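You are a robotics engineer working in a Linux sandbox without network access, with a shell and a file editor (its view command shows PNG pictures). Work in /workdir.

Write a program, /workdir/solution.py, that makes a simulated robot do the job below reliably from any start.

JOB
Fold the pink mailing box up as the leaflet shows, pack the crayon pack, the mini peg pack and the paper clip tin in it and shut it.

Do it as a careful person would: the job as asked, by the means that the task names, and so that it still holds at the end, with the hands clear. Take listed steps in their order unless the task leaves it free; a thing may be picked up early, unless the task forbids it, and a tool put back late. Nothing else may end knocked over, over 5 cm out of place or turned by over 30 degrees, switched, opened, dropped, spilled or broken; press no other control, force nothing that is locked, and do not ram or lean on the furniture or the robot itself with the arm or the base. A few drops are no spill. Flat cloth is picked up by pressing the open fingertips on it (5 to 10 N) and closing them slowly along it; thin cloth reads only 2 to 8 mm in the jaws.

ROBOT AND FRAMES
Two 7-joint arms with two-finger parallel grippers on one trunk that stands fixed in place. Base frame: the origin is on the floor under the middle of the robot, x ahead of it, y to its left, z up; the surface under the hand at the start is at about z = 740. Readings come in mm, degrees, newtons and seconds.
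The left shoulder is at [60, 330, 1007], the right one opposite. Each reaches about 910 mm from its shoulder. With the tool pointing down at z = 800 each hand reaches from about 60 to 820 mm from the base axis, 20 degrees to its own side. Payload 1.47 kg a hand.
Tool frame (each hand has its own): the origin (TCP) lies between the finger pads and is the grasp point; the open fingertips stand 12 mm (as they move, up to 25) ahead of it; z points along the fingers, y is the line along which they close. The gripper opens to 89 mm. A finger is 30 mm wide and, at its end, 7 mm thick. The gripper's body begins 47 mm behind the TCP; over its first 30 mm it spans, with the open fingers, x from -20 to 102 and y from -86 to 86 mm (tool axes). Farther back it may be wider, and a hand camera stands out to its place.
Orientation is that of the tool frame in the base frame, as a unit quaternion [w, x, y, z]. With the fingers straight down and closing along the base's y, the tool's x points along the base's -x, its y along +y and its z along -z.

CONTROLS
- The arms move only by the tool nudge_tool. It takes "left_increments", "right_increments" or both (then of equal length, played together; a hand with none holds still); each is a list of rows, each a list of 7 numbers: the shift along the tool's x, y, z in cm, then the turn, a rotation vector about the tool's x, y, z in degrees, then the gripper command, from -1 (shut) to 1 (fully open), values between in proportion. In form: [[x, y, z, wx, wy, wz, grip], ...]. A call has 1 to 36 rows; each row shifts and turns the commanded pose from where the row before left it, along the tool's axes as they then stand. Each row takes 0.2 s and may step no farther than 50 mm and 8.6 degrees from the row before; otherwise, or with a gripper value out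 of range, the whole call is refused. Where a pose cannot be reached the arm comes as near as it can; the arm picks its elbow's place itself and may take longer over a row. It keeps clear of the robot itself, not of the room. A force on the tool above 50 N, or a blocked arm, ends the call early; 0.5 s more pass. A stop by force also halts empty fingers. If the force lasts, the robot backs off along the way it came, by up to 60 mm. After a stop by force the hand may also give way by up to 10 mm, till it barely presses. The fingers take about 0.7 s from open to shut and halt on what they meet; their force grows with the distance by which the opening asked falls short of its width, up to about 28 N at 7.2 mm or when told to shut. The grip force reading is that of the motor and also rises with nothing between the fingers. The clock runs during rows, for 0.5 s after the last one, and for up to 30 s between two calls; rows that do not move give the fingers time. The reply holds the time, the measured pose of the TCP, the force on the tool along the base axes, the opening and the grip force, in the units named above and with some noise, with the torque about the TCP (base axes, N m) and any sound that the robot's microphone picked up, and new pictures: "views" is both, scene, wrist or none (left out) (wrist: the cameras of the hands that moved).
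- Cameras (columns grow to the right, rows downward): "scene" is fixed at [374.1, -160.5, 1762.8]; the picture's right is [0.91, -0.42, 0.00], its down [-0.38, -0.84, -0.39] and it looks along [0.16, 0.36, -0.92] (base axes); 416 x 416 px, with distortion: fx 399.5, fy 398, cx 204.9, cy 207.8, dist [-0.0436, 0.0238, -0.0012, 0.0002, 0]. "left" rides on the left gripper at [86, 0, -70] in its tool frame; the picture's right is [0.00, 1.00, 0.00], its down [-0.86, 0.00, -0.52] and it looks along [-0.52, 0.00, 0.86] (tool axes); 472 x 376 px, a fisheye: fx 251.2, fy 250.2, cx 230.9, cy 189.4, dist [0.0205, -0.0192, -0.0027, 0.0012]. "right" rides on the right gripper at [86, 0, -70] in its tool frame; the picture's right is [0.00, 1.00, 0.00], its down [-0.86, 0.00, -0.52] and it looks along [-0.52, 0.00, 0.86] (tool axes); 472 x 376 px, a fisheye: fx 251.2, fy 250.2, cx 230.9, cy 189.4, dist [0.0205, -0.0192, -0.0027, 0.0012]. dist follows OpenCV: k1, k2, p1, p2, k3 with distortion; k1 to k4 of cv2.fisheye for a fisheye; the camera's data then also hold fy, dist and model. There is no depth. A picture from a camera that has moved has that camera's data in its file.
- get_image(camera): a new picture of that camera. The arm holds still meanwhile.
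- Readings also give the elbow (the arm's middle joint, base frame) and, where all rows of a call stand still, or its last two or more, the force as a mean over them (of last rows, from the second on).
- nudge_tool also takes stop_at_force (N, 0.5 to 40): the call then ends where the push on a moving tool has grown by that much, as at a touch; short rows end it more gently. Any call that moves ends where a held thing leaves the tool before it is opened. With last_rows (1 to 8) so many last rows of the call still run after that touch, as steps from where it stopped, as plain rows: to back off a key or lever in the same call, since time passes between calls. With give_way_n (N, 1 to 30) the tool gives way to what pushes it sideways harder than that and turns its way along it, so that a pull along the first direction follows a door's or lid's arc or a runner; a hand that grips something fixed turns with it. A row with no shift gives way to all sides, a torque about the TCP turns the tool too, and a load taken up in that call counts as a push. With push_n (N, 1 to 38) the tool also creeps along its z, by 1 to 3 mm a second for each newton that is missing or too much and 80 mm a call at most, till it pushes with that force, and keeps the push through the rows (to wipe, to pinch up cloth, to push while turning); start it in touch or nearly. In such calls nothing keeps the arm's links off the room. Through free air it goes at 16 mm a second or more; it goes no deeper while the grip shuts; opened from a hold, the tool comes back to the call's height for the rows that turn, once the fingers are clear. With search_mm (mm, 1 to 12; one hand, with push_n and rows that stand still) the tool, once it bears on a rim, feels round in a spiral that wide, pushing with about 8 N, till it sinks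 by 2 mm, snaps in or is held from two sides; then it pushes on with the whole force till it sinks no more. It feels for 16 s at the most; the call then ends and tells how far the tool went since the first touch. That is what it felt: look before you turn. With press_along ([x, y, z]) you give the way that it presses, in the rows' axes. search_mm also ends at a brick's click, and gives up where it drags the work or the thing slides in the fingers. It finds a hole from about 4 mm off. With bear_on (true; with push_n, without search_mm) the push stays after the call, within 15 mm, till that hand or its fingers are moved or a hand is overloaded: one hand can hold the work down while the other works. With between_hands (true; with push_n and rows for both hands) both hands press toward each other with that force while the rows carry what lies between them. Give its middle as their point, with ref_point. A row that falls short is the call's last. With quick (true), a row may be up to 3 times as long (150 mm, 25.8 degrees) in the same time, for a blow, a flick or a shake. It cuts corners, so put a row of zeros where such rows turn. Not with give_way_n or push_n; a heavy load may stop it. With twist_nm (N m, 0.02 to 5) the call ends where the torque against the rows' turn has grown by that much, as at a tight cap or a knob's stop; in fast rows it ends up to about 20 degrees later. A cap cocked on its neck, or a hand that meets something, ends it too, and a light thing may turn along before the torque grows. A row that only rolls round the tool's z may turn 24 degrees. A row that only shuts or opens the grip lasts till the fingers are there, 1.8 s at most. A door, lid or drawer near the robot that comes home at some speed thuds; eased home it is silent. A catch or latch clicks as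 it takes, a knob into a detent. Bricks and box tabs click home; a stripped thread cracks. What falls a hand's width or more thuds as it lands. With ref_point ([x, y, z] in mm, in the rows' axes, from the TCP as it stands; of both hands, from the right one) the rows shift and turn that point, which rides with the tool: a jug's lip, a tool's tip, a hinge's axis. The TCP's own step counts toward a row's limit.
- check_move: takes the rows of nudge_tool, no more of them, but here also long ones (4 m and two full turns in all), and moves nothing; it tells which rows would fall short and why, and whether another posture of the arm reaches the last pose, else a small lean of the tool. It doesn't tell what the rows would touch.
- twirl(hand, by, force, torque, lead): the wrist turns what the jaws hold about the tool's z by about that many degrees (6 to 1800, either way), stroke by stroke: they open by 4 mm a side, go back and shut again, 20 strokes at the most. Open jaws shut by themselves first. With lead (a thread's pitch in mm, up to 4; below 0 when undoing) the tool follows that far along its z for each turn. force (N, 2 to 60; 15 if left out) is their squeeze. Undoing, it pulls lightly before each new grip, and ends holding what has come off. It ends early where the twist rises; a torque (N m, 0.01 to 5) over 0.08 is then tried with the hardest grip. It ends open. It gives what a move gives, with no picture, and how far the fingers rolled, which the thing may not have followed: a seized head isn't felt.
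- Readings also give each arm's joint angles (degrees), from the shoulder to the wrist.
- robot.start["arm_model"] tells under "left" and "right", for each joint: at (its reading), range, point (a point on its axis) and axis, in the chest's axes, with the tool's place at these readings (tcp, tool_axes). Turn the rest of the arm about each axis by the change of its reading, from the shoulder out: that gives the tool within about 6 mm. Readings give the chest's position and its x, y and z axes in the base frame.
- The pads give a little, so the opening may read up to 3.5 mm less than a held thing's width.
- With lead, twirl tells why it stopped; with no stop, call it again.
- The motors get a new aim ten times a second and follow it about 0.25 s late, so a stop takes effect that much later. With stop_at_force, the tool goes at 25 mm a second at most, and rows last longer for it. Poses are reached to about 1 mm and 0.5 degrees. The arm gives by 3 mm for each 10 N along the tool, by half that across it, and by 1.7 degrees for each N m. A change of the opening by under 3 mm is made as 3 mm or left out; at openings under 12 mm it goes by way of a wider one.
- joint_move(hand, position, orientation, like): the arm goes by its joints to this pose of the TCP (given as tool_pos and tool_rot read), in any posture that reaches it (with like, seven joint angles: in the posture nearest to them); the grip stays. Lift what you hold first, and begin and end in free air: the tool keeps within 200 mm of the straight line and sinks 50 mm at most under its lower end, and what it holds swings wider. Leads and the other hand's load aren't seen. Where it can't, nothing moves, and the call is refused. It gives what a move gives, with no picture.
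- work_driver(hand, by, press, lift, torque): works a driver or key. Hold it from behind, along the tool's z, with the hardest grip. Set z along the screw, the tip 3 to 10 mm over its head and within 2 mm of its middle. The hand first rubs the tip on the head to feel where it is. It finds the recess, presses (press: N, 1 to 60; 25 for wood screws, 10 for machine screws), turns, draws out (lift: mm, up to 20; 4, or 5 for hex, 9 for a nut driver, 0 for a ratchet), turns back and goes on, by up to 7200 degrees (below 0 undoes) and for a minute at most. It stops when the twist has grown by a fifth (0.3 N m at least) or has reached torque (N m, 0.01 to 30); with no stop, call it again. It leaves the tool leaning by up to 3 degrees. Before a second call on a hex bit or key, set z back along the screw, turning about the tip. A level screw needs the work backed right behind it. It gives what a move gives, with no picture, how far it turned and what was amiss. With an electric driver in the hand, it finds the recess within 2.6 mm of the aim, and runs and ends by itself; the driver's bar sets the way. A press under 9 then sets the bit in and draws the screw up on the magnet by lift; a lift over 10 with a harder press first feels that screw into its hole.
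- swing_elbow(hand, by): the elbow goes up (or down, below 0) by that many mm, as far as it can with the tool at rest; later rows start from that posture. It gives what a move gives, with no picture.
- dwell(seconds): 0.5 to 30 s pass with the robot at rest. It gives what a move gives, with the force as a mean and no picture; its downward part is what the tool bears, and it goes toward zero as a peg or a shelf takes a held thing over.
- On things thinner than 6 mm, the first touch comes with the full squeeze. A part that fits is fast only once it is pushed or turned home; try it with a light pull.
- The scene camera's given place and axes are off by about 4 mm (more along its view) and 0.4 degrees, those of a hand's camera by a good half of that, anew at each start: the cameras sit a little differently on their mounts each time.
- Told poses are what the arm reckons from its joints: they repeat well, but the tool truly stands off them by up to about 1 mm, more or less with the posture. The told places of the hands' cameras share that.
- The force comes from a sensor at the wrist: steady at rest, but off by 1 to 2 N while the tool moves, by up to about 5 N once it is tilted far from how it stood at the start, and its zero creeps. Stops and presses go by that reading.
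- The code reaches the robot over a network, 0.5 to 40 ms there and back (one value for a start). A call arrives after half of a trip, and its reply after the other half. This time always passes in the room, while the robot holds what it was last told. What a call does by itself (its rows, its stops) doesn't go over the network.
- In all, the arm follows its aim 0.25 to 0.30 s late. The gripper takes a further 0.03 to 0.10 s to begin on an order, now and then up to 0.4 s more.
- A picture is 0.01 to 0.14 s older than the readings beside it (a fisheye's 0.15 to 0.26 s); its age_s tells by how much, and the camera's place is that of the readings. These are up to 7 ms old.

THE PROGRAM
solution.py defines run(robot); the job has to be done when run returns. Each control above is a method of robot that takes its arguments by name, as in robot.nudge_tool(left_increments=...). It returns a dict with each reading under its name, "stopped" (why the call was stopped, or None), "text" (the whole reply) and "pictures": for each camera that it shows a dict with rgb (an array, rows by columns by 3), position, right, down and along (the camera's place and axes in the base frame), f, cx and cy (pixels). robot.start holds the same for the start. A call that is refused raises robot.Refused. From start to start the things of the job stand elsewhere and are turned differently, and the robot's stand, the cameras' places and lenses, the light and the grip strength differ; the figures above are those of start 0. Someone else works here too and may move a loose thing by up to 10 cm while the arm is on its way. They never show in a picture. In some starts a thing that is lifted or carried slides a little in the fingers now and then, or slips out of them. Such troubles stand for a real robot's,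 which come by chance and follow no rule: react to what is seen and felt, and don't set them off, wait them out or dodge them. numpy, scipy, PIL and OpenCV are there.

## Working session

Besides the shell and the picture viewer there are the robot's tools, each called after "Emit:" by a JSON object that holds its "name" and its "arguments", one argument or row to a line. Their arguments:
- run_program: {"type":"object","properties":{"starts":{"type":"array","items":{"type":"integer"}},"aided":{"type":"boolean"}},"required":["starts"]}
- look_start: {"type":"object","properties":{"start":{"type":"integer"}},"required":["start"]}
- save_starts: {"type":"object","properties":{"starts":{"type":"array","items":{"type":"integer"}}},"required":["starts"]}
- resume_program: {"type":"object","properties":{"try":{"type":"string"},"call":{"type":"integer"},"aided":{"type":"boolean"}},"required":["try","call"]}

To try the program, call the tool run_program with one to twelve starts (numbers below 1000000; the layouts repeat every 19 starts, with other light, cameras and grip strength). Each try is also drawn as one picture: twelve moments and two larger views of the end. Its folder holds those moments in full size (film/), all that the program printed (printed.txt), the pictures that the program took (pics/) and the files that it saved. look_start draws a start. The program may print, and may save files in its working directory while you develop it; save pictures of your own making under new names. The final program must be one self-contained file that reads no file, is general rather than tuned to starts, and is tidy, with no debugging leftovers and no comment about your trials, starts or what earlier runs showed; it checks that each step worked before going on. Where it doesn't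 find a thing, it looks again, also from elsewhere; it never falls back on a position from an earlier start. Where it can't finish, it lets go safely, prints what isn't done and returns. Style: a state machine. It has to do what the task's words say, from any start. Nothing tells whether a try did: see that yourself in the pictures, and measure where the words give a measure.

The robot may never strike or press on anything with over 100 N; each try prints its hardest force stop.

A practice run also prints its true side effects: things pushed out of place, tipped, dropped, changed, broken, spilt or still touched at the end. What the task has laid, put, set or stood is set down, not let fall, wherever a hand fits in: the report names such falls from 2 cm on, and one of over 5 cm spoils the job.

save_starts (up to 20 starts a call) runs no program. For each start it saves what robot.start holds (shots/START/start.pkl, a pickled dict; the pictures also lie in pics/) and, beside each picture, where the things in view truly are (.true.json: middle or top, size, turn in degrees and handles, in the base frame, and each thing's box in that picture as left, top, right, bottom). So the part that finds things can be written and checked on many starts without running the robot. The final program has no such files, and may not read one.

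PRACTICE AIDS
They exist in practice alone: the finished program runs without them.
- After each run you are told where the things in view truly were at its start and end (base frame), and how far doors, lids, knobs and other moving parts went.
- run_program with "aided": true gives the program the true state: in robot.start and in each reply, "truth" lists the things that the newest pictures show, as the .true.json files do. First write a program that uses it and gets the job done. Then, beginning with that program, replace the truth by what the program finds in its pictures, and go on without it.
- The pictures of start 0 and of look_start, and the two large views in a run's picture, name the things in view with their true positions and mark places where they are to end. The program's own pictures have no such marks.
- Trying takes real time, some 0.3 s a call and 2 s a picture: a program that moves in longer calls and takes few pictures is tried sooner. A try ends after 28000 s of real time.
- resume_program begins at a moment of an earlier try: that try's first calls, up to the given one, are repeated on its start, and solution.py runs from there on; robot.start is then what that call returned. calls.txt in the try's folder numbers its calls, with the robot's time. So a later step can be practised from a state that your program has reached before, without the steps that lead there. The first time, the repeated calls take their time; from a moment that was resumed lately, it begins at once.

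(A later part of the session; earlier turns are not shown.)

```bash
cd /workdir; ls; wc -l src/*; cat mk.py; ls runs | tail -20
```

```text
__pycache__
dev
mk.py
pics
runs
shots
solution.py
src
start0
v
  114 src/a_head.py
  195 src/b_model.py
  312 src/c_vision.py
  120 src/d_arms.py
  192 src/e_plan.py
  771 src/f_job.py
  147 src/z_debug.py
 1851 total
#!/usr/bin/env python3
"""mk.py [final] [KEY=value ...] [resume=run/sNNN] [extra=file]"""
import sys,pickle,py_compile,re
src=''.join(open('/workdir/src/%s.py'%f).read().rstrip('\n')+'\n\n\n' for f in ('a_head','b_model','c_vision','d_arms','e_plan','f_job')).rstrip('\n')+'\n'
if 'final' not in sys.argv:
    o=dict(CHEAT=0,DUMP=1,GAPS=1,VERBOSE=0,JOINTS=0,STOP_AT=None,HALT_ON_TROUBLE=0,RESUME=None); extra=''
    for a in sys.argv[1:]:
        k,v=a.split('=',1)
        if k=='resume': o['RESUME']=pickle.load(open('/workdir/runs/%s.pkl'%v,'rb'))
        elif k=='extra': extra+=open('/workdir/dev/'+v).read()
        else: o[k]=int(v) if v.isdigit() else v
    o['STATES']=sorted(set(re.findall(r"return '(\w+)'",src))|{'survey','recover'})
    src+=''.join('%s = %s\n'%(k,re.sub(r'np\.float64\(([^)]*)\)',r'\1',repr(v))) for k,v in o.items())+extra+open('/workdir/src/z_debug.py').read()
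open('/workdir/solution.py','w').write(src); py_compile.compile('/workdir/solution.py',doraise=True); print('built',len(src.split('\n')))
064_start3
064_start8
065_start8
066_start1
066_start2
066_start4
066_start5
066_start6
066_start7
067_start11
067_start12
067_start13
067_start14
067_start15
067_start16
067_start17
067_start18
067_start9
068_start12
069_start12
```

```bash
cd /workdir; cat src/a_head.py src/b_model.py src/c_vision.py
```

```text
"""Fold the pink mailing box as its leaflet shows, pack three things in it and shut it.

Lengths are in mm, angles in degrees, forces in newtons. In the box's own frame the origin lies on
the table under the middle of the bottom, x points to the front wall, y across the box and z up.
The box is first dragged to a work place where its front points to the robot's right, so that the
right hand works at the front and the left hand at the lid. One hand always holds the card down
while the other one folds; creases are bent past their aim, because the card springs back.
"""
from collections import Counter
from contextlib import suppress
from itertools import product

import cv2
import numpy as np
from scipy.optimize import least_squares
from scipy.spatial import KDTree
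from scipy.spatial.transform import Rotation

TABLE = 740.0
EX, EY, EZ = np.eye(3)
OTHER = {'left': 'right', 'right': 'left'}
SIDE = {'left': 1, 'right': -1}
SHOULDER = {hand: np.array([60.0, 330 * sign, 1007]) for hand, sign in SIDE.items()}
WRIST = 247.0
PLATFORM_EDGE, ROOM_WIDTH = 180.0, 520.0
FRONT_HAND, BACK_HAND = 'right', 'left'
WORK_ANGLE = -90.0


class Trouble(Exception):
    """A step did not work; it may be tried again."""


# ------------------------------------------------------------------------------------- geometry

def vec(*values):
    return np.array(values, float)


def sin(angle):
    return np.sin(np.radians(angle))


def cos(angle):
    return np.cos(np.radians(angle))


def wrap(angle, period=360):
    return (angle + period / 2) % period - period / 2


def length(vector):
    return np.linalg.norm(vector, axis=-1)


def heading(angle):
    return vec(cos(angle), sin(angle), 0)


def azimuth(vector):
    return float(np.degrees(np.arctan2(vector[1], vector[0])))


def turn(rotation_vector):
    return Rotation.from_rotvec(np.radians(rotation_vector)).as_matrix()


def turn_between(first, second):
    """The rotation vector from one orientation to another, in the axes of the first."""
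    return np.degrees(Rotation.from_matrix(first.T @ second).as_rotvec())


def downward(roll, toward=0.0, lean=0.0):
    """A tool that points down with its camera at azimuth `roll`, its wrist leaning `toward`."""
    return turn(lean * heading(toward + 90)) @ turn(roll * EZ) @ np.diag([1.0, -1.0, -1.0])


def lean_and_roll(rot):
    """Splits a downward tool's orientation into a lean (rotation vector) and a roll."""
    axis = np.cross(EZ, -rot[:, 2])
    lean = axis / (length(axis) + 1e-12) * np.degrees(np.arctan2(length(axis), -rot[2, 2]))
    return lean, azimuth(turn(-lean) @ rot[:, 0])


def steps(first, last, size):
    """Even steps of at most `size` from `first` (left out) to `last`."""
    return np.linspace(first, last, int(np.ceil(abs(last - first) / size - 1e-9)) + 1)[1:]


def grid(xs, ys, z):
    x, y = np.meshgrid(xs, ys, indexing='ij')
    return np.stack([x, y, np.full(x.shape, float(z))], -1)


class Frame:
    """A place and a heading on the table."""

    def __init__(self, x, y, angle):
        self.origin, self.angle, self.axes = vec(x, y, TABLE), float(angle), turn(angle * EZ)

    def world(self, points):
        return np.asarray(points, float) @ self.axes.T + self.origin

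    def local(self, points):
        return (np.asarray(points, float) - self.origin) @ self.axes

    def moved(self, x, y, angle=0.0):
        return Frame(self.origin[0] + x, self.origin[1] + y, self.angle + angle)

    def pose(self, point, rot, spot=(0, 0, 0)):
        """The tool pose that puts `spot` (tool axes) at `point`, both `point` and `rot` local."""
        return self.world(vec(*point) - rot @ vec(*spot)), self.axes @ rot


# --------------------------------------------------------------------------------------- models

CARD = 3.0
HALF_DEPTH, HALF_WIDTH = 66.5, 86.5
WALL, LID, FLAP, WING = 53.5, 122.0, 45.0, 44.6
EAR_HINGE, WING_HINGE = 63.5, 81.4
RIM = WALL + CARD
LID_HINGE = vec(-HALF_DEPTH, 0, WALL + CARD / 2)
SIDE_BEND, EAR_BEND, PINCH_HEIGHT = 142.0, {1: 150.0, -1: 160.0}, 20.0
SPRING = 0.58


class Panel:
    """One panel of the blank: its outline as it lies flat, and the crease that joins its parent."""

    def __init__(self, parent, hinge, out, outline):
        self.parent, self.hinge, self.out = parent, vec(*hinge, CARD / 2), vec(*out, 0)
        self.outline = np.array([(x, y, CARD / 2) for x, y in outline])
        self.reach = float(np.max((self.outline - self.hinge) @ self.out))
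        self.low, self.high = self.outline.min(0) - CARD / 2 * EZ, self.outline.max(0) + CARD / 2 * EZ
        points, normals = [], []
        for start, end in zip(self.outline, np.roll(self.outline, -1, 0)):
            count = int(round(length(end - start) / 7))
            normal = np.cross(end - start, EZ) / length(end - start)
            normal *= np.sign(normal @ (start - self.outline.mean(0)))
            points += [start + (end - start) * (i + 0.5) / count for i in range(count)]
            normals += [normal] * count
        self.points, self.normals = np.array(points), np.array(normals)
        face = grid(*[np.linspace(a, b, int((b - a) / 5) + 2) for a, b in zip(self.low[:2], self.high[:2])], CARD / 2)
        face = face.reshape(-1, 3)
        self.face = face[(((face[:, None] - self.points) * self.normals).sum(2) < 0.5).all(1)]
        self.cut = ~self.on_crease(self.points) if parent else np.zeros(len(points), bool)

    def on_crease(self, points):
        return np.abs((points - self.hinge) @ self.out) < 0.6

    def ray(self, angle):
        """The direction from the crease to the free edge, at this fold angle."""
        return self.out * cos(angle) + EZ * sin(angle)


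def side(sign):
    return 'side%+d' % sign


def ear(end, sign):
    return '%s ear%+d' % ('front' if end > 0 else 'back', sign)


def wing(sign):
    return 'wing%+d' % sign


def make_panels():
    def strip(parent, start, end, width, end_width):
        outline = [(start, width), (end, end_width), (end, -end_width), (start, -width)]
        return Panel(parent, (start, 0), (np.sign(end - start), 0), outline)

    panels = {'bottom': strip(None, -HALF_DEPTH, HALF_DEPTH, HALF_WIDTH, HALF_WIDTH),
              'front wall': strip('bottom', HALF_DEPTH, 120, 86.5, 86.5),
              'wall top': strip('front wall', 120, 126.5, 84, 84),
              'inner wall': strip('wall top', 126.5, 178, 83, 80),
              'back wall': strip('bottom', -HALF_DEPTH, -120, 86.5, 86.5),
              'lid': strip('back wall', -120, -242, WING_HINGE, WING_HINGE),
              'flap': strip('lid', -242, -242 - FLAP, 80, 70)}
    side_shape = [(-EAR_HINGE, HALF_WIDTH), (-EAR_HINGE, 138), (EAR_HINGE, 138), (EAR_HINGE, HALF_WIDTH)]
    ear_shape = [(EAR_HINGE, 89.5), (EAR_HINGE, 136.5), (105, 136.5), (122, 127), (122, 89.5)]
    wing_shape = [(-124, WING_HINGE), (-127, 92), (-133, 101), (-145, 112), (-160, 120), (-175, 126),
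                  (-220, 126), (-235, WING_HINGE)]
    for s in (1, -1):
        panels[side(s)] = Panel('bottom', (0, s * HALF_WIDTH), (0, s), [(x, s * y) for x, y in side_shape])
        panels[wing(s)] = Panel('lid', (0, s * WING_HINGE), (0, s), [(x, s * y) for x, y in wing_shape])
        for e in (1, -1):
            panels[ear(e, s)] = Panel(side(s), (e * EAR_HINGE, 0), (e, 0), [(e * x, s * y) for x, y in ear_shape])
    for panel in panels.values():
        if panel.parent:
            panels[panel.parent].cut &= ~panel.on_crease(panels[panel.parent].points)
    return panels


PANELS = make_panels()
BLANK_MIDDLE = vec(-55, 0, 0)
BLANK_PARTS = [(vec(-54.5, 0), vec(232.5, 87)), (vec(-56.5, 0), vec(178.5, 138))]


def family(name):
    """A panel and all that hang on it."""
    return [name] + [n for child, panel in PANELS.items() if panel.parent == name for n in family(child)]


def place_panels(frame, angles):
    """For each panel, the rotation and shift that take its flat outline to where it is now."""
    places = {'bottom': (frame.axes, frame.origin)}
    for name, panel in PANELS.items():
        if panel.parent:
            rot, shift = places[panel.parent]
            if angles.get(name):
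                folded = rot @ turn(angles[name] * np.cross(panel.out, EZ))
                rot, shift = folded, shift + (rot - folded) @ panel.hinge
            places[name] = rot, shift
    return places


def face_points(frame, angles):
    """Points all over the box's panels."""
    return np.vstack([PANELS[name].face @ rot.T + shift for name, (rot, shift) in place_panels(frame, angles).items()])


def tip(width):
    """How far the fingertips stand ahead of the TCP at this opening."""
    return float(np.interp(width, [0, 11, 22, 45, 67, 89], [24.4, 25, 25.1, 23.4, 19.5, 12.2]))


def hand_blocks(width):
    """The hand's outline as blocks in tool axes: (lower corner, upper corner) each."""
    half, end, knuckle = width / 2, tip(width), np.interp(width, [0, 44, 89], [53, 71, 86])
    link = (knuckle + half + 12) / 2
    return np.array([[(-15, half, end - 55), (15, half + 11.5, end)],
                     [(-15, -half - 11.5, end - 55), (15, -half, end)],
                     [(-13, half, -45), (13, link, -28)],
                     [(-13, -link, -45), (13, -half, -28)],
                     [(-13, -knuckle, -62), (13, knuckle, -45)],
                     [(-22, -51, -100), (31, 51, -45)],
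                     [(-36, -46, -155), (36, 46, -100)],
                     [(-56, -17, -118), (-30, 17, -82)],
                     [(-42, -42, -292), (42, 42, -155)],
                     [(36, -6, -125), (80, 6, -88)],
                     [(76, -17, -98), (110, 17, -66)]], float)


def hand_corners(position, rot, width):
    """Points all over the hand, in the base frame."""
    points = [np.stack(np.meshgrid(*[np.linspace(a, b, int((b - a) / 30) + 2) for a, b in block.T]), -1)
              .reshape(-1, 3) for block in hand_blocks(width)]
    return np.vstack(points) @ rot.T + position


def hand_gap(first, second):
    """The least distance between two hands, each given as (position, orientation, opening)."""
    gaps = []
    for one, (position, rot, width) in ((first, second), (second, first)):
        points, blocks = ((hand_corners(*one) - position) @ rot)[:, None], hand_blocks(width)
        outside = np.maximum(blocks[:, 0] - points, points - blocks[:, 1])
        gaps.append((length(np.maximum(outside, 0)) + np.minimum(outside.max(2), 0)).min())
    return min(gaps)


def reach_left(hand, position, rot):
    """How much farther from its shoulder the arm could take this pose."""
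    wrist = position - WRIST * rot[:, 2] - SHOULDER[hand]
    aside = length(wrist - (wrist @ rot[:, 2]) * rot[:, 2])
    return 649 - np.hypot(aside - 76, wrist @ rot[:, 2])


def blocked(eye, points, blocks):
    """Which sight lines from `eye` to `points` pass one of the blocks (rot, shift, low, high)."""
    hit = np.zeros(len(points), bool)
    for rot, shift, low, high in blocks:
        start, way = (eye - shift) @ rot, (points - eye) @ rot + 1e-9
        near, far = (low - start) / way, (high - start) / way
        enter, leave = np.minimum(near, far).max(1), np.maximum(near, far).min(1)
        hit |= (enter < leave) & (leave > 0) & (enter < 1)
    return hit


THING_HEIGHT = 16.0


class Thing:
    """A thing to pack: the sizes of its top and label, its colour, its place across the box, and
    the rolls of the hand with which it fits in beside the others.

    Once it has fallen it may lie any way up, and its top may be `raised` above where it lies flat.
    """

    def __init__(self, name, size, label, colour, berth, rolls):
        self.name, self.size, self.label, self.colour = name, size, label, colour
        self.berth, self.rolls = berth, rolls
        self.round = size[0] == size[1]
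        self.radius = size[0] / 2 if self.round else np.hypot(*size) / 2
        self.frame, self.floor, self.raised, self.fallen, self.packed = None, 0.0, 0.0, False, False
        top = grid(*[np.linspace(-extent / 2, extent / 2, int(extent / 5) + 2) for extent in size], THING_HEIGHT)
        self.top = top[length(top[..., :2]) < self.radius + 1]


# The leaflet is a board that leans back; its pink drawings lie at (across, up the slope) on it.
LEAFLET_WIDTH, LEAFLET_SLOPE, LEAFLET_DEPTH = 420.0, 54.0, 195.0
LEAFLET_DRAWINGS = [(-100, 52), (105, 48), (-153, 142), (-52, 142), (48, 142), (153, 145),
                    (-157, 228), (-55, 235), (50, 235), (155, 235)]
LEAFLET_BOARD = np.array([(x, y, x * np.tan(np.radians(LEAFLET_SLOPE)) + 5)
                          for x in np.arange(0, LEAFLET_DEPTH, 5) for y in np.arange(-210, 211, 5)])
LEAFLET_FOOTPRINT = np.array([(0, y, 0) for y in range(-210, 211, 30)]
                             + [(x, y, 0) for x in range(30, 200, 40) for y in (-210, 210)], float)


# --------------------------------------------------------------------------------------- vision

CREASE_SPREAD, MOUNT_SPREAD = 3.0, [2, 2, 2, 0.25, 0.25, 0.25]


def pink(r, g, b):
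    return np.minimum(r + b - 2 * g, 4 * (r - b) + 0.2)


def teal(r, g, b):
    return np.minimum(g - r, 1.5 * (b - r))


def yellow(r, g, b):
    return np.minimum(g - b, r - b)


def purple(r, g, b):
    return np.minimum(b - g, 2 * (b - r) + 0.5)


class Camera:
    """What is learnt about a hand's camera: its colour cast and how it sits on its mount."""

    def __init__(self):
        self.white = None
        self.mount = np.zeros(6)


class Picture:
    """A fisheye picture, with the hands that stand in its way."""

    def __init__(self, data, camera, hands):
        self.data, self.camera = data, camera
        self.eye = vec(*data['position'])
        self.axes = np.array([data['right'], data['down'], data['along']], float)
        self.rgb = cv2.GaussianBlur(np.asarray(data['rgb'], np.float32), (0, 0), 0.6)
        self.blocks = [(rot, position, low - 4, high + 4) for position, rot, width in hands
                       for low, high in hand_blocks(width)[:9 if length(position - self.eye) < 115 else None]]
        self.bright = self.rgb.mean(2)
        if camera.white is None:
            plain = self.rgb[(self.bright > 90) & (self.rgb.max(2) < 245)]
            camera.white = np.median(plain / plain.mean(1, keepdims=True), 0).astype(np.float32)
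        red, green, blue = np.moveaxis(self.rgb, 2, 0)
        self.card = (red + blue - 2 * green) / (cv2.GaussianBlur(self.bright, (0, 0), 5) + 15)

    def colour(self, measure):
        """A colour measure of each pixel, whatever the light."""
        balanced = self.rgb / self.camera.white
        return measure(*np.moveaxis(balanced / (balanced.mean(2, keepdims=True) + 15), 2, 0))

    def project(self, points, mount=None):
        mount = self.camera.mount if mount is None else mount
        rays = (points - self.eye) @ self.axes.T - mount[:3]
        rays = rays - np.cross(np.radians(mount[3:]), rays)
        radius = length(rays[..., :2]) + 1e-9
        angle = np.minimum(np.arctan2(radius, rays[..., 2]), 1.4)
        bent = angle * np.polyval(list(self.data['dist'])[::-1] + [1], angle ** 2)
        focal, centre = vec(self.data['f'], self.data['fy']), vec(self.data['cx'], self.data['cy'])
        return rays[..., :2] * (bent / radius)[..., None] * focal + centre

    def shows(self, points, margin=2):
        """Which points lie inside the picture with no hand before them."""
        flat = points.reshape(-1, 3)
        pixels = self.project(flat)
        seen = ((pixels >= margin) & (pixels < vec(*self.bright.shape[::-1]) - 1 - margin)).all(1)
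        seen &= length(pixels - vec(self.data['cx'], self.data['cy'])) < self.data['f'] - margin
        seen[seen] = ~blocked(self.eye, flat[seen], self.blocks)
        return seen.reshape(points.shape[:-1])

    def read(self, image, points):
        return read_pixels(image, self.project(points))


def read_pixels(image, pixels):
    pixels = np.asarray(pixels, np.float32)
    rows = pixels.reshape(len(pixels), -1, 2)
    values = cv2.remap(image, rows, None, cv2.INTER_LINEAR, borderMode=cv2.BORDER_REPLICATE)
    return values.reshape(pixels.shape[:-1])


def pink_evidence(pictures, points):
    """From -1 to 1, how surely the pictures show pink at these points; near cameras count more."""
    votes, weights = np.zeros(points.shape[:-1]), np.zeros(points.shape[:-1])
    for picture in pictures:
        glare = picture.rgb[..., 0] > 230
        image = np.where(glare, (picture.card - 0.015) / 0.03, (picture.colour(pink) - 0.1) / 0.07)
        vote = picture.read(np.where(picture.bright < 30, -0.3, image.clip(-1, 1)), points)
        weight = picture.shows(points) * (300 / length(points - picture.eye)) ** 2
        votes, weights = votes + vote * weight, weights + weight
    return (votes / (weights + 0.03)).astype(np.float32)


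def find_box(pictures, angles, headings=range(-180, 180, 3)):
    """Where on the table the box, folded this far, matches the pink best; None if nowhere well."""
    cell, storey, half = 5.0, 25.0, 55
    xs, ys = np.arange(-100, 1150, cell), np.arange(-750, 750, cell)
    points = face_points(Frame(0, 0, 0), angles) - BLANK_MIDDLE - TABLE * EZ
    layers = np.round(points[:, 2] / storey).astype(int).clip(0)
    evidence = [pink_evidence(pictures, grid(xs, ys, TABLE + CARD + storey * k)) for k in range(layers.max() + 1)]
    best = (0.0, None)
    for angle in headings:
        patterns = np.zeros((len(evidence), 2 * half + 1, 2 * half + 1), np.float32)
        np.add.at(patterns, (layers, *np.round((points @ turn(angle * EZ).T)[:, :2].T / cell + half).astype(int)), 1)
        shadow = cv2.morphologyEx(np.uint8(patterns.any(0)), cv2.MORPH_CLOSE, np.ones((3, 3)))
        patterns[0] -= cv2.dilate(shadow, np.ones((9, 9))) - shadow
        match = sum(cv2.matchTemplate(*pair, cv2.TM_CCORR) for pair in zip(evidence, patterns)) / np.abs(patterns).sum()
        i, j = np.unravel_index(match.argmax(), match.shape)
        if match[i, j] > best[0]:
            origin = Frame(xs[i + half], ys[j + half], angle).world(-BLANK_MIDDLE)
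            best = match[i, j], Frame(*origin[:2], angle)
    return best[1] if best[0] > 0.25 else None


def card_edges(picture, places, names):
    """The points of these panels' edges where the picture should show the pink end.

    Gives each point's panel, its flat place, its pixel and the picture's direction out of the pink.
    """
    blocks = {name: (*places[name], PANELS[name].low, PANELS[name].high) for name in PANELS}
    owners, flats, pixels, normals = [], [], [], []
    for name in names:
        panel, (rot, shift) = PANELS[name], places[name]
        eye = (picture.eye - shift) @ rot
        flat = panel.points + CARD / 2 * (np.sign(eye[2] - CARD / 2) * EZ - panel.normals * ~panel.cut[:, None])
        sight = (eye - flat) / length(eye - flat)[:, None]
        facing = np.abs(sight[:, 2])
        depth = (2.5 / np.maximum(facing, 0.2))[:, None] * panel.normals
        edge, inner, outer = (p @ rot.T + shift for p in (flat, flat - depth, flat + depth))
        others = [block for other, block in blocks.items() if other != name]
        rim = panel.cut & ((sight * panel.normals).sum(1) > 0.5)
        use = (facing > 0.12) & picture.shows(edge, 6) & ~blocked(picture.eye, inner, others)
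        beyond = np.where(rim[:, None], edge + 2 * sight @ rot.T, outer - 150 * sight @ rot.T)
        use &= ~blocked(picture.eye, beyond, others)
        pixel = picture.project(edge)
        along = picture.project(edge + np.cross(panel.normals, EZ) @ rot.T) - pixel
        normal = along[:, ::-1] * [1, -1] / (length(along)[:, None] + 1e-9)
        normal *= np.sign((normal * (picture.project(outer) - pixel)).sum(1))[:, None]
        owners += [name] * int(use.sum())
        flats.append(flat[use])
        pixels.append(pixel[use])
        normals.append(normal[use])
    return np.array(owners), np.vstack(flats), np.vstack(pixels), np.vstack(normals)


def pink_drop(picture, pixels, normals, offsets):
    """How much the pink fades across each edge point, at these offsets along its normal."""
    across = normals[:, None, None] * offsets[:, None, None]
    along = (normals[:, ::-1] * [1, -1])[:, None, None] * np.arange(-2, 3)[:, None]
    middle, half = pixels[:, None, None] + across + along, 1.3 * normals[:, None, None]
    return (read_pixels(picture.card, middle - half) - read_pixels(picture.card, middle + half)).mean(2)


def match_edges(picture, places, names, search):
    """Finds the edges in the picture, within `search` mm of where they are expected."""
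    owners, flats, pixels, normals = card_edges(picture, places, names)
    if len(owners) == 0:
        return owners, flats, pixels, normals
    span = max(2.5, search * picture.data['f'] / length(places['bottom'][1] - picture.eye))
    offsets = np.arange(-np.ceil(span), np.ceil(span) + 0.1, 0.5)
    drop = pink_drop(picture, pixels, normals, offsets)
    best = np.clip((drop * (1 - 0.3 * (offsets / span) ** 2)).argmax(1), 1, len(offsets) - 2)
    before, peak, after = (drop[np.arange(len(best)), best + k] for k in (-1, 0, 1))
    good = (peak > 0.05) & (peak >= before) & (peak > after)
    found = offsets[best] + 0.25 * (before - after) / np.minimum(before - 2 * peak + after, -1e-6)
    return owners[good], flats[good], (pixels + normals * found[:, None])[good], normals[good]


def fit_box(pictures, frame, angles, names, free=(), cameras=(), searches=(8, 4, 2)):
    """Fits the box's place, the `free` creases and the `cameras`' mounts to the panels' edges.

    Gives the frame, the angles, and the share of the expected edge points that agree with them.
    """
    spread = vec(10, 10, 4, *[CREASE_SPREAD] * len(free), *MOUNT_SPREAD * len(cameras))

    def unpack(values):
        changed = {**angles, **{name: angles.get(name, 0) + values[3 + i] for i, name in enumerate(free)}}
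        return frame.moved(*values[:3]), changed, dict(zip(cameras, values[3 + len(free):].reshape(-1, 6)))

    def misses(values):
        moved, changed, mounts = unpack(values)
        places, parts = place_panels(moved, changed), []
        for picture, (owners, flats, pixels, normals) in zip(pictures, matches):
            points = np.zeros_like(flats)
            for name in set(owners):
                points[owners == name] = flats[owners == name] @ places[name][0].T + places[name][1]
            parts.append(((picture.project(points, mounts.get(picture.camera)) - pixels) * normals).sum(1))
        return np.concatenate(parts)

    def costs(values, scale):
        miss = misses(values) / scale
        return np.r_[scale * np.sign(miss) * np.sqrt(np.log1p(miss ** 2)), values / spread]

    values = np.concatenate([np.zeros(3 + len(free))] + [camera.mount for camera in cameras])
    for search in searches:
        matches = [match_edges(p, place_panels(*unpack(values)[:2]), names, search) for p in pictures]
        values = least_squares(costs, values, args=(search / 3,), x_scale=spread, max_nfev=15).x
        for camera, mount in unpack(values)[2].items():
            camera.mount = mount
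    return (*unpack(values)[:2], int((np.abs(misses(values)) < 1.2).sum()))


def crease_angle(pictures, frame, angles, name, most):
    """The fold angle at which a panel's edges stand out best."""
    def strength(angle):
        places, drops = place_panels(frame, {**angles, name: angle}), [[]]
        for picture in pictures:
            _, _, pixels, normals = card_edges(picture, places, family(name))
            if len(pixels):
                drops.append(pink_drop(picture, pixels, normals, vec(-1, 0, 1)).mean(1))
        drops = np.concatenate(drops)
        return np.clip(drops, -0.2, 0.2).sum() / (len(drops) + 5)

    return float(max(np.arange(0, most + 1, 2.0), key=strength))


def level_patch(around, span, height, cell):
    """The points of a level square above the table."""
    offsets = np.arange(-int(span / cell), int(span / cell) + 1) * cell
    return grid(around[0] + offsets, around[1] + offsets, TABLE + height)


def find_label(picture, thing, around, span):
    """Looks for a thing's labelled top within `span` of a point; gives how well it matches, and its frame."""
    cell = 1.0 if span < 200 else 2.5
    top = level_patch(around, span, thing.floor + THING_HEIGHT, cell)
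    colour = np.sqrt(np.clip(picture.read(picture.colour(thing.colour), top) / 0.8, 0.05, 1))
    evidence = np.float32((colour - 0.45) * picture.shows(top))
    spots, best = level_patch((0, 0), thing.radius + 15, 0, cell), (0.0, None)
    for angle in [0] if thing.round else np.arange(0, 180, 2 * cell):
        local = np.abs(spots @ turn(angle * EZ))[..., :2]
        if thing.round:
            outside = length(local) - thing.label[0] / 2
            bands = (outside > -5) & (outside < 0), (outside > 0) & (outside < 5), (outside > 8) & (outside < 14)
        else:
            outside, off_label = ((local - vec(*extent) / 2).max(-1) for extent in (thing.size, thing.label))
            bands = (off_label > 0) & (outside < 0), (off_label > -5) & (off_label < 0), (outside > 8) & (outside < 14)
        pattern = sum(weight * band / band.sum() for weight, band in zip((1, -0.7, -0.5), bands))
        match = cv2.filter2D(evidence, -1, pattern, borderType=cv2.BORDER_CONSTANT)
        if match.max() > best[0]:
            best = float(match.max()), Frame(*top.reshape(-1, 3)[match.argmax(), :2], angle)
    return best


def find_disc(picture, thing, around, span):
    """Looks for a round thing by its outline alone."""
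    def bearings(x, y):
        doubled = 2 * np.arctan2(y, x)
        return np.cos(doubled), np.sin(doubled)

    top = level_patch(around, span, thing.floor + THING_HEIGHT, 1)
    slope = np.gradient(cv2.GaussianBlur(np.log(picture.read(picture.bright, top) + 10), (0, 0), 1))
    strength = np.minimum(np.hypot(*slope) / 0.03, 1) * picture.shows(top)
    x, y, _ = np.moveaxis(level_patch((0, 0), thing.radius + 2, 0, 1), 2, 0)
    ring = np.abs(np.hypot(x, y) - thing.radius) < 2
    match = sum(cv2.filter2D(strength * seen, -1, ring * wanted / ring.sum(), borderType=cv2.BORDER_CONSTANT)
                for seen, wanted in zip(bearings(*slope), bearings(x, y)))
    return float(match.max()) - 0.25, Frame(*top.reshape(-1, 3)[match.argmax(), :2], 0)


def find_patch(picture, thing, around, span):
    """Looks for a pack by its colour alone, whichever face is up."""
    top = level_patch(around, span, thing.floor + THING_HEIGHT, 1)
    mask = np.uint8((picture.read(picture.colour(thing.colour), top) > 0.3) & picture.shows(top))
    mask = cv2.morphologyEx(mask, cv2.MORPH_CLOSE, np.ones((5, 5)))
    patches = cv2.findContours(mask.T.copy(), cv2.RETR_EXTERNAL, cv2.CHAIN_APPROX_SIMPLE)[0]
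    if not patches:
        return 0.0, None
    patch = max(map(cv2.convexHull, patches), key=cv2.contourArea)
    middle, extents, angle = cv2.minAreaRect(patch)
    frame = Frame(*top[0, 0, :2] + middle, angle + 90 * (extents[1] > extents[0]))
    return cv2.contourArea(patch) / np.prod(thing.size), frame


def find_leaflet(pictures):
    """The frame at the middle of the leaflet's foot, its x pointing away from the robot."""
    drawings = np.array(LEAFLET_DRAWINGS, float)
    gaps = np.array([(x, y) for x in (-104, 0, 104) for y in (100, 190)] + [(x, 50) for x in (-180, -15, 45, 170)])
    across, up = np.vstack([drawings, gaps]).T
    spots = np.stack([up * cos(LEAFLET_SLOPE), -across, up * sin(LEAFLET_SLOPE)], -1)
    weights = np.r_[np.full(len(drawings), 1 / len(drawings)), np.full(len(gaps), -1 / len(gaps))]
    images = [cv2.GaussianBlur(np.clip(p.colour(pink), 0, 0.3) * (p.bright > 45), (0, 0), 2.5) for p in pictures]
    best = (0.0, None)
    for xs, ys, angles in ((np.arange(-250, 251, 12), np.arange(-400, 401, 12), range(-40, 41, 4)),
                           (np.arange(-15, 16, 3), np.arange(-15, 16, 3), range(-4, 5))):
        middle = best[1] or Frame(780, 50, 0)
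        feet = (grid(xs, ys, 0) + middle.origin).reshape(-1, 1, 3)
        for angle in middle.angle + np.array(angles):
            points = feet + spots @ turn(angle * EZ).T
            score = sum(p.read(image, points) @ weights for p, image in zip(pictures, images)) / len(pictures)
            if score.max() > best[0]:
                best = score.max(), Frame(*feet[score.argmax(), 0, :2], angle)
    return best[1], best[0]


def find_table_edge(pictures):
    """The frame on the table's near edge, its x pointing onto the table."""
    xs, ys = np.arange(100, 420, 2.0), np.arange(-400, 401, 10.0)
    table = grid(xs, ys, TABLE)
    rise = np.zeros((len(xs) - 4, len(ys)))
    for picture in pictures:
        level, seen = np.log(picture.read(picture.bright, table) + 20), picture.shows(table)
        rise += np.clip(level[4:] - level[:-4], 0, 0.8) * seen[4:] * seen[:-4]
    best = (0.0, None)
    for angle in np.arange(-20, 20.1, 0.5):
        rows = np.arange(len(rise))[:, None] - np.round(ys * np.tan(np.radians(angle)) / 2).astype(int)
        score = (rise[np.clip(rows, 0, len(rise) - 1), np.arange(len(ys))] * (rows >= 0)).mean(1)
        if score.max() > best[0]:
            best = score.max(), Frame(xs[score.argmax() + 2], 0, angle)
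    return best[1], best[0]
```

```bash
cd /workdir; cat src/d_arms.py src/e_plan.py
```

```text
# ----------------------------------------------------------------------------------------- arms

HOME_JOINTS = [3, -16, 1, 112, 0, 84, 94]
STILL = (None, None, None)


def wrist_roll(hand, position, rot):
    """About what the arm's last joint reads in this pose; it must not pass 175 either way."""
    return wrap(SIDE[hand] * (lean_and_roll(rot)[1] - azimuth(position - SHOULDER[hand])))


def glide(hand, start, end, via=None, step=45):
    """Poses from `start` to `end`, rolling the way round that the wrist's range allows."""
    corners = np.array([start[0], (start[0] + end[0]) / 2 if via is None else via, end[0]])
    marks = np.r_[0, np.cumsum(length(np.diff(corners, axis=0)) + 1e-6)]
    (first_lean, first_roll), (last_lean, _) = lean_and_roll(start[1]), lean_and_roll(end[1])
    roll = (azimuth(end[0] - SHOULDER[hand]) - azimuth(start[0] - SHOULDER[hand])
            + SIDE[hand] * (wrist_roll(hand, *end[:2]) - wrist_roll(hand, *start[:2])))
    count = int(max(marks[-1] / step, np.hypot(roll, length(last_lean - first_lean)) / 7.8)) + 1
    return [(vec(*[np.interp(t * marks[-1], marks, column) for column in corners.T]),
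             turn(first_lean + (last_lean - first_lean) * t) @ downward(first_roll + roll * t))
            for t in np.linspace(0, 1, count + 1)]


class Arms:
    """Takes the hands through waypoints: (position, orientation, opening), None for 'as it is'."""

    def __init__(self, robot):
        self.robot, self.reply = robot, robot.start
        self.cameras = {hand: Camera() for hand in OTHER}
        self.aim = {hand: (*self.pose(hand), self.width(hand)) for hand in OTHER}

    def pose(self, hand):
        w, x, y, z = self.reply[hand + '_tool_rot']
        return vec(*self.reply[hand + '_tool_pos']), Rotation.from_quat([x, y, z, w]).as_matrix()

    def width(self, hand):
        return self.reply[hand + '_width']

    def force(self, hand):
        return vec(*self.reply[hand + '_contact_force'])

    def take_pose_as_aim(self, hand):
        self.aim[hand] = (*self.pose(hand), self.aim[hand][2])

    def divide(self, hand, way, step, angle):
        """The way in single rows."""
        last, track = self.aim[hand], []
        for waypoint in way:
            position, rot, width = (old if new is None else new for old, new in zip(last, (*waypoint, None)))
            rotation = turn_between(last[1], rot)
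            count = max(1, int(np.ceil(max(length(position - last[0]) / step, length(rotation) / angle) - 1e-6)))
            track += [(last[0] + (position - last[0]) * t, last[1] @ turn(rotation * t), width)
                      for t in np.arange(1, count + 1) / count]
            last = position, rot, width
        return track

    def move(self, hand, way, step=48, angle=8.4, carrying=False, **options):
        """Follows the way; tells whether the touch asked for with stop_at_force ended it."""
        while way:
            track, last, rows = self.divide(hand, way, step, angle), self.aim[hand], []
            for position, rot, width in track[:36]:
                row = [*((position - last[0]) @ last[1] / 10), *turn_between(last[1], rot), min(width / 44.5 - 1, 1)]
                rows.append([float(value) for value in row])
                last = position, rot, width
            self.reply = self.robot.nudge_tool(**{hand + '_increments': rows}, **options)
            self.aim[hand], way, why = last, track[36:], self.reply['stopped']
            astray = length(self.pose(hand)[0] - last[0]) > 2 and length(self.force(hand)) < 2.5
            if why or astray or 'push_n' in options:
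                self.take_pose_as_aim(hand)
            if why and 'as was asked' in why:
                return True
            if why and ('left the tool' not in why or carrying):
                raise Trouble(why)
            if why:
                way = track[int(why.split('row ')[1].split()[0]) - 1:]
        return False

    def arrive(self, hand, way, **options):
        """Follows a way through free air and comes to rest at its end."""
        goal = self.divide(hand, way, 48, 8.4)[-1][0]
        self.move(hand, list(way) + [STILL] * 2, **options)
        self.take_pose_as_aim(hand)
        if length(self.pose(hand)[0] - goal) > 25:
            raise Trouble('the %s hand does not get there' % hand)

    def shift(self, hand, by, width=None, **options):
        return self.move(hand, [(self.aim[hand][0] + by, None, width)], **options)

    def grip(self, hand, width):
        """Sets the opening and gives what it reads then."""
        self.move(hand, [(None, None, width)] * 4)
        return self.width(hand)

    def push(self, hand, way, force, direction, **options):
        along = [float(value) for value in direction @ self.aim[hand][1]]
        self.move(hand, way, push_n=force, press_along=along, **options)

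    def unwind(self, hand, position, rot):
        """Goes by the joints to a pose high over the table, into the arm's roomiest posture."""
        x, y, z, w = Rotation.from_matrix(rot).as_quat().tolist()
        self.reply = self.robot.joint_move(hand=hand, position=position.tolist(), orientation=[w, x, y, z],
                                           like=HOME_JOINTS)
        self.take_pose_as_aim(hand)
        if self.reply['stopped']:
            raise Trouble(self.reply['stopped'])

    def wound_up(self, hand):
        """Whether the arm has slipped into a posture that leaves its joints little room."""
        joints = self.reply[hand + '_joint angles']
        return joints[5] < -15 or abs(joints[4]) > 150 or max(abs(joints[0]), abs(joints[2])) > 130

    def wait(self, seconds):
        self.reply = self.robot.dwell(seconds=seconds)

    def look(self, hand):
        data = self.robot.get_image(camera=hand)['pictures'][hand]
        return Picture(data, self.cameras[hand], [(*self.pose(each), self.width(each)) for each in OTHER])


# ------------------------------------------------------------------------------------- planning

class Relief:
    """How high the given points stand over each spot of the table, widened by a margin."""

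    def __init__(self, points, margin):
        heights = np.full((320, 360), TABLE, np.float32)
        np.maximum.at(heights, self.cells(points), points[:, 2])
        self.heights = cv2.dilate(heights, np.ones((2 * (margin // 5) + 1,) * 2, np.uint8))

    @staticmethod
    def cells(points):
        return tuple(np.clip(((points[:, :2] + (200, 900)) / 5).astype(int), 0, (319, 359)).T)

    def lift(self, points):
        """How far these points have to rise to be clear."""
        return float((self.heights[self.cells(points)] - points[:, 2]).max())

    def hits(self, points):
        heights = self.heights[self.cells(points)]
        return bool(((heights > points[:, 2]) & (heights > TABLE)).any())


def fingertip(rot, width, toward):
    """The inner edge of the tip of that finger which stands on the side `toward`, in tool axes."""
    return 0, np.sign(rot[:, 1] @ toward) * width / 2, tip(width)


def pressing(box, point, rot):
    """The pose in which the shut fingertips just touch a level face at `point`."""
    lowest = 15 * abs(rot[2, 0]) + 6 * abs(rot[2, 1])
    return box.pose(vec(*point) + lowest * EZ, rot, (0, 0, tip(0)))


class Fold:
    """The poses in which one finger scoops a panel up by its free edge and bends it over."""

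    def __init__(self, hand, name, along, roll):
        self.hand, self.name, self.panel = hand, name, PANELS[name]
        self.hinge = self.panel.hinge + along * np.abs(np.cross(self.panel.out, EZ))
        self.steep, self.slanted = (downward(roll, azimuth(self.panel.out), lean) for lean in (6, 22))
        self.finger = fingertip(self.slanted, 30, self.panel.out)

    def beside(self, box):
        out = self.panel.out
        return *box.pose(self.hinge + (self.panel.reach + 7) * out, self.steep, fingertip(self.steep, 40, out)), 40

    def at(self, box, point):
        return *box.pose(point, self.slanted, self.finger), 30

    def beyond(self, box, angle):
        return self.at(box, self.hinge + (self.panel.reach + 9) * self.panel.ray(angle))

    def bending(self, box, angle, depth=13):
        ray = self.panel.ray(angle)
        edge = self.hinge + self.panel.reach * ray + CARD / 2 * self.panel.ray(angle - 90)
        return self.at(box, edge + depth * (self.slanted[:, 2] if angle < 68 else -ray))


def ease(hand, position, rot, *_):
    """How far a pose is from the limits of the arm and of the wrist's roll."""
    return min(reach_left(hand, position, rot) - 10, 160 - abs(wrist_roll(hand, position, rot)))


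def plan_first_side(box, relief, edge):
    """Which side to fold where the blank lies, and how; gives the fold and where to hold the card."""
    options = []
    for sign, hand, offset, roll in product((1, -1), OTHER, range(-90, 91, 45), (0, 180)):
        away = offset - 90 * sign
        fold = Fold(hand, side(sign), -30 * cos(away), roll)
        hold = (35 * cos(away), -sign * (25 + 25 * cos(offset)), CARD), downward(away, away, 18)
        holder = *pressing(box, *hold), 0
        poses = [fold.beside(box)] + [fold.bending(box, angle) for angle in (30, 90, SIDE_BEND)]
        wrists = [(p - WRIST * rot[:, 2])[1] for p, rot, _ in (poses[-1], holder)]
        margins = [min(ease(hand, *pose) for pose in poses), ease(OTHER[hand], *holder),
                   SIDE[hand] * (wrists[0] - wrists[1]) - 40, edge.local(poses[0][0])[0] - 35]
        if min(margins) > -40:
            margins.append(2 * min(hand_gap(pose, holder) for pose in poses[2:]) - 10)
            margins.append(-100 if any(relief.hits(hand_corners(*pose)) for pose in poses + [holder]) else 100)
            options.append((min(margins) + 0.1 * np.minimum(margins, 100).mean(), fold, hold))
    if not options:
        raise Trouble('no side of the blank is within reach')
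    return max(options, key=lambda option: option[0])[1:]


def blank_distance(points):
    """How far points, given in the box's frame, lie outside the flat blank."""
    return np.minimum(*[length(np.maximum(np.abs(points[..., :2] - middle) - half, 0)) for middle, half in BLANK_PARTS])


def plan_slide(box, goal, turning, hand, pinch, leaflet, things, edge):
    """The frames through which to drag the blank so that it stays clear of all else, and their cost."""
    spots = np.vstack([leaflet.world(LEAFLET_FOOTPRINT)] + [thing.frame.origin for thing in things])
    radii = np.r_[np.full(len(LEAFLET_FOOTPRINT), 30), [thing.radius + 20 for thing in things]]
    weights = np.r_[np.full(len(LEAFLET_FOOTPRINT), 20), [0.5] * len(things)]
    corners = np.array([(*(middle + half * signs), 0) for middle, half in BLANK_PARTS
                        for signs in product((1, -1), (1, -1))])
    start = box.world(BLANK_MIDDLE)
    middles = grid(np.arange(start[0] % 20 + 260, 780, 20), np.arange(start[1] % 20 - 360, 440, 20), TABLE)
    moves = list(product(range(-2, 3), range(-2, 3)))
    angles = box.angle + np.r_[np.zeros(6), np.linspace(0, turning, int(abs(turning) / 8) + 2), np.full(6, turning)]
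    cost, choices = 1e6 * (length(middles - start) > 1), []
    for angle in angles:
        axes = turn(angle * EZ)
        origins = middles - axes @ BLANK_MIDDLE
        outline, grip = origins[:, :, None] + corners @ axes.T, origins + axes @ pinch
        near = np.maximum(radii - blank_distance((spots - origins[:, :, None]) @ axes), 0) @ weights
        limits = [outline[..., 0].min(2) - PLATFORM_EDGE, ROOM_WIDTH - np.abs(outline[..., 1]).max(2),
                  edge.local(origins)[..., 0] - 90, 690 - length((grip - SHOULDER[hand])[..., :2]),
                  grip[..., 0] - 280, 150 + SIDE[hand] * grip[..., 1]]
        padded = np.pad(cost, 2, constant_values=1e9)
        ways = np.array([padded[2 - i:, 2 - j:][:len(cost), :cost.shape[1]] + i * i + j * j for i, j in moves])
        cost = ways.min(0) + near + 20 * np.maximum(-np.array(limits), 0).sum(0)
        choices.append(ways.argmin(0))
    cell = np.unravel_index(length(middles - goal.world(BLANK_MIDDLE)).argmin(), cost.shape)
    total, frames = cost[cell], [Frame(*goal.origin[:2], angles[-1])]
    for angle, choice in zip(angles[::-1], choices[::-1]):
        frames.insert(0, Frame(*(middles[cell] - turn(angle * EZ) @ BLANK_MIDDLE)[:2], angle))
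        cell = tuple(np.subtract(cell, moves[choice[cell]]))
    return total, [box] + frames


def plan_drag(box, goal, sign, leaflet, things, edge):
    """The hand, its roll and the frames for dragging the blank by a raised side, as far as the wrist allows."""
    options, pinch, shortest = [], vec(0, sign * HALF_WIDTH, PINCH_HEIGHT), wrap(goal.angle - box.angle)
    turnings = [shortest] + [shortest - 360 * np.sign(shortest)] * int(abs(shortest) > 130)
    for hand, turning in product(OTHER, turnings):
        cost, frames = plan_slide(box, goal, turning, hand, pinch, leaflet, things, edge)
        for roll in (0, 180):
            rolls = np.unwrap([wrist_roll(hand, *frame.pose(pinch, downward(roll))) for frame in frames], period=360)
            count = int(np.cumprod(np.abs(rolls) < 155).sum())
            if count > 1:
                options.append((cost + 0.3 * np.abs(rolls).max() + 100 * (len(frames) - count),
                                hand, roll, frames, count))
    return min(options, key=lambda option: option[0])[1:]


def plan_pull(thing, relief):
    """The hand and the pose in which its shut fingertips best reach the top of a thing."""
    options = []
    for hand, lean, swerve, roll in product(OTHER, range(10, 61, 10), range(-180, 180, 30), (180, 90, -90)):
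        toward = azimuth(SHOULDER[hand] - thing.frame.origin) + swerve - thing.frame.angle
        rot = downward(toward + roll, toward, lean)
        point = (thing.floor + THING_HEIGHT) * EZ - 4 * heading(toward)
        pose = thing.frame.pose(point, rot, (-15 * (roll == 180), 0, tip(0)))
        margin = min(ease(hand, *pose), SIDE[hand] * pose[0][1] + 150, 30)
        cost = 0.2 * (lean + abs(swerve)) + 20 * (roll != 180) + 100 * relief.hits(hand_corners(*pose, 0))
        options.append((margin - cost, hand, pose))
    return max(options, key=lambda option: option[0])[1:]


class Grasp:
    """A way to take a thing from above, across its width or along its length."""

    def __init__(self, hand, thing, roll):
        self.hand, self.thing, self.roll = hand, thing, roll
        self.width = thing.size[0 if roll % 180 else 1]
        self.opening = min(self.width + 22, 88)

    def pose(self, frame, floor):
        return frame.pose((0, 0, floor + 3), downward(self.roll), (0, 0, tip(self.width)))


def plan_grasp(thing, frame, relief):
    """The easiest grasp on a thing lying there that is within reach and clear of all else, or None."""
    options = [(0, None)]
    for hand, roll in product(OTHER, thing.rolls):
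        grasp = Grasp(hand, thing, roll)
        position, rot = grasp.pose(frame, thing.floor)
        margin = min(ease(hand, position, rot), ease(hand, position + 75 * EZ, rot), SIDE[hand] * position[1] + 150)
        if margin > 0 and not relief.hits(hand_corners(position, rot, grasp.opening)):
            options.append((min(margin, 40) + 0.05 * (SIDE[hand] * position[1] + 150), grasp))
    return max(options, key=lambda option: option[0])[1]


def plan_parking(thing, hand, standing, coming, edge):
    """The nearest place where a thing is easy to grip.

    It is clear of the points that are `standing` or `coming`, and the straight way to it of the former.
    """
    def room(points, taken):
        return KDTree(taken[:, :2]).query(points[..., :2])[0] - thing.radius

    start, relief = thing.frame.origin, Relief(standing, 15)
    spots = grid(np.arange(300, 800, 12), np.arange(-450, 451, 12), TABLE).reshape(-1, 3)
    way = room(np.linspace(start, spots, 12), standing)
    margins = [room(spots, np.vstack([standing, *coming])) - 32, 3 * (way.min(0) - min(way[0, 0] - 2, 10)),
               edge.local(spots)[:, 0] - 50 - thing.radius, 680 - length((spots - SHOULDER[hand])[:, :2]),
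               SIDE[hand] * spots[:, 1] + 130]
    costs = length(spots - start) - 20 * np.minimum(margins, 0).sum(0)
    places = [Frame(x, y, thing.frame.angle) for x, y, _ in spots[np.argsort(costs)[:200]]]
    return next((place for place in places if plan_grasp(thing, place, relief)), places[0])
```

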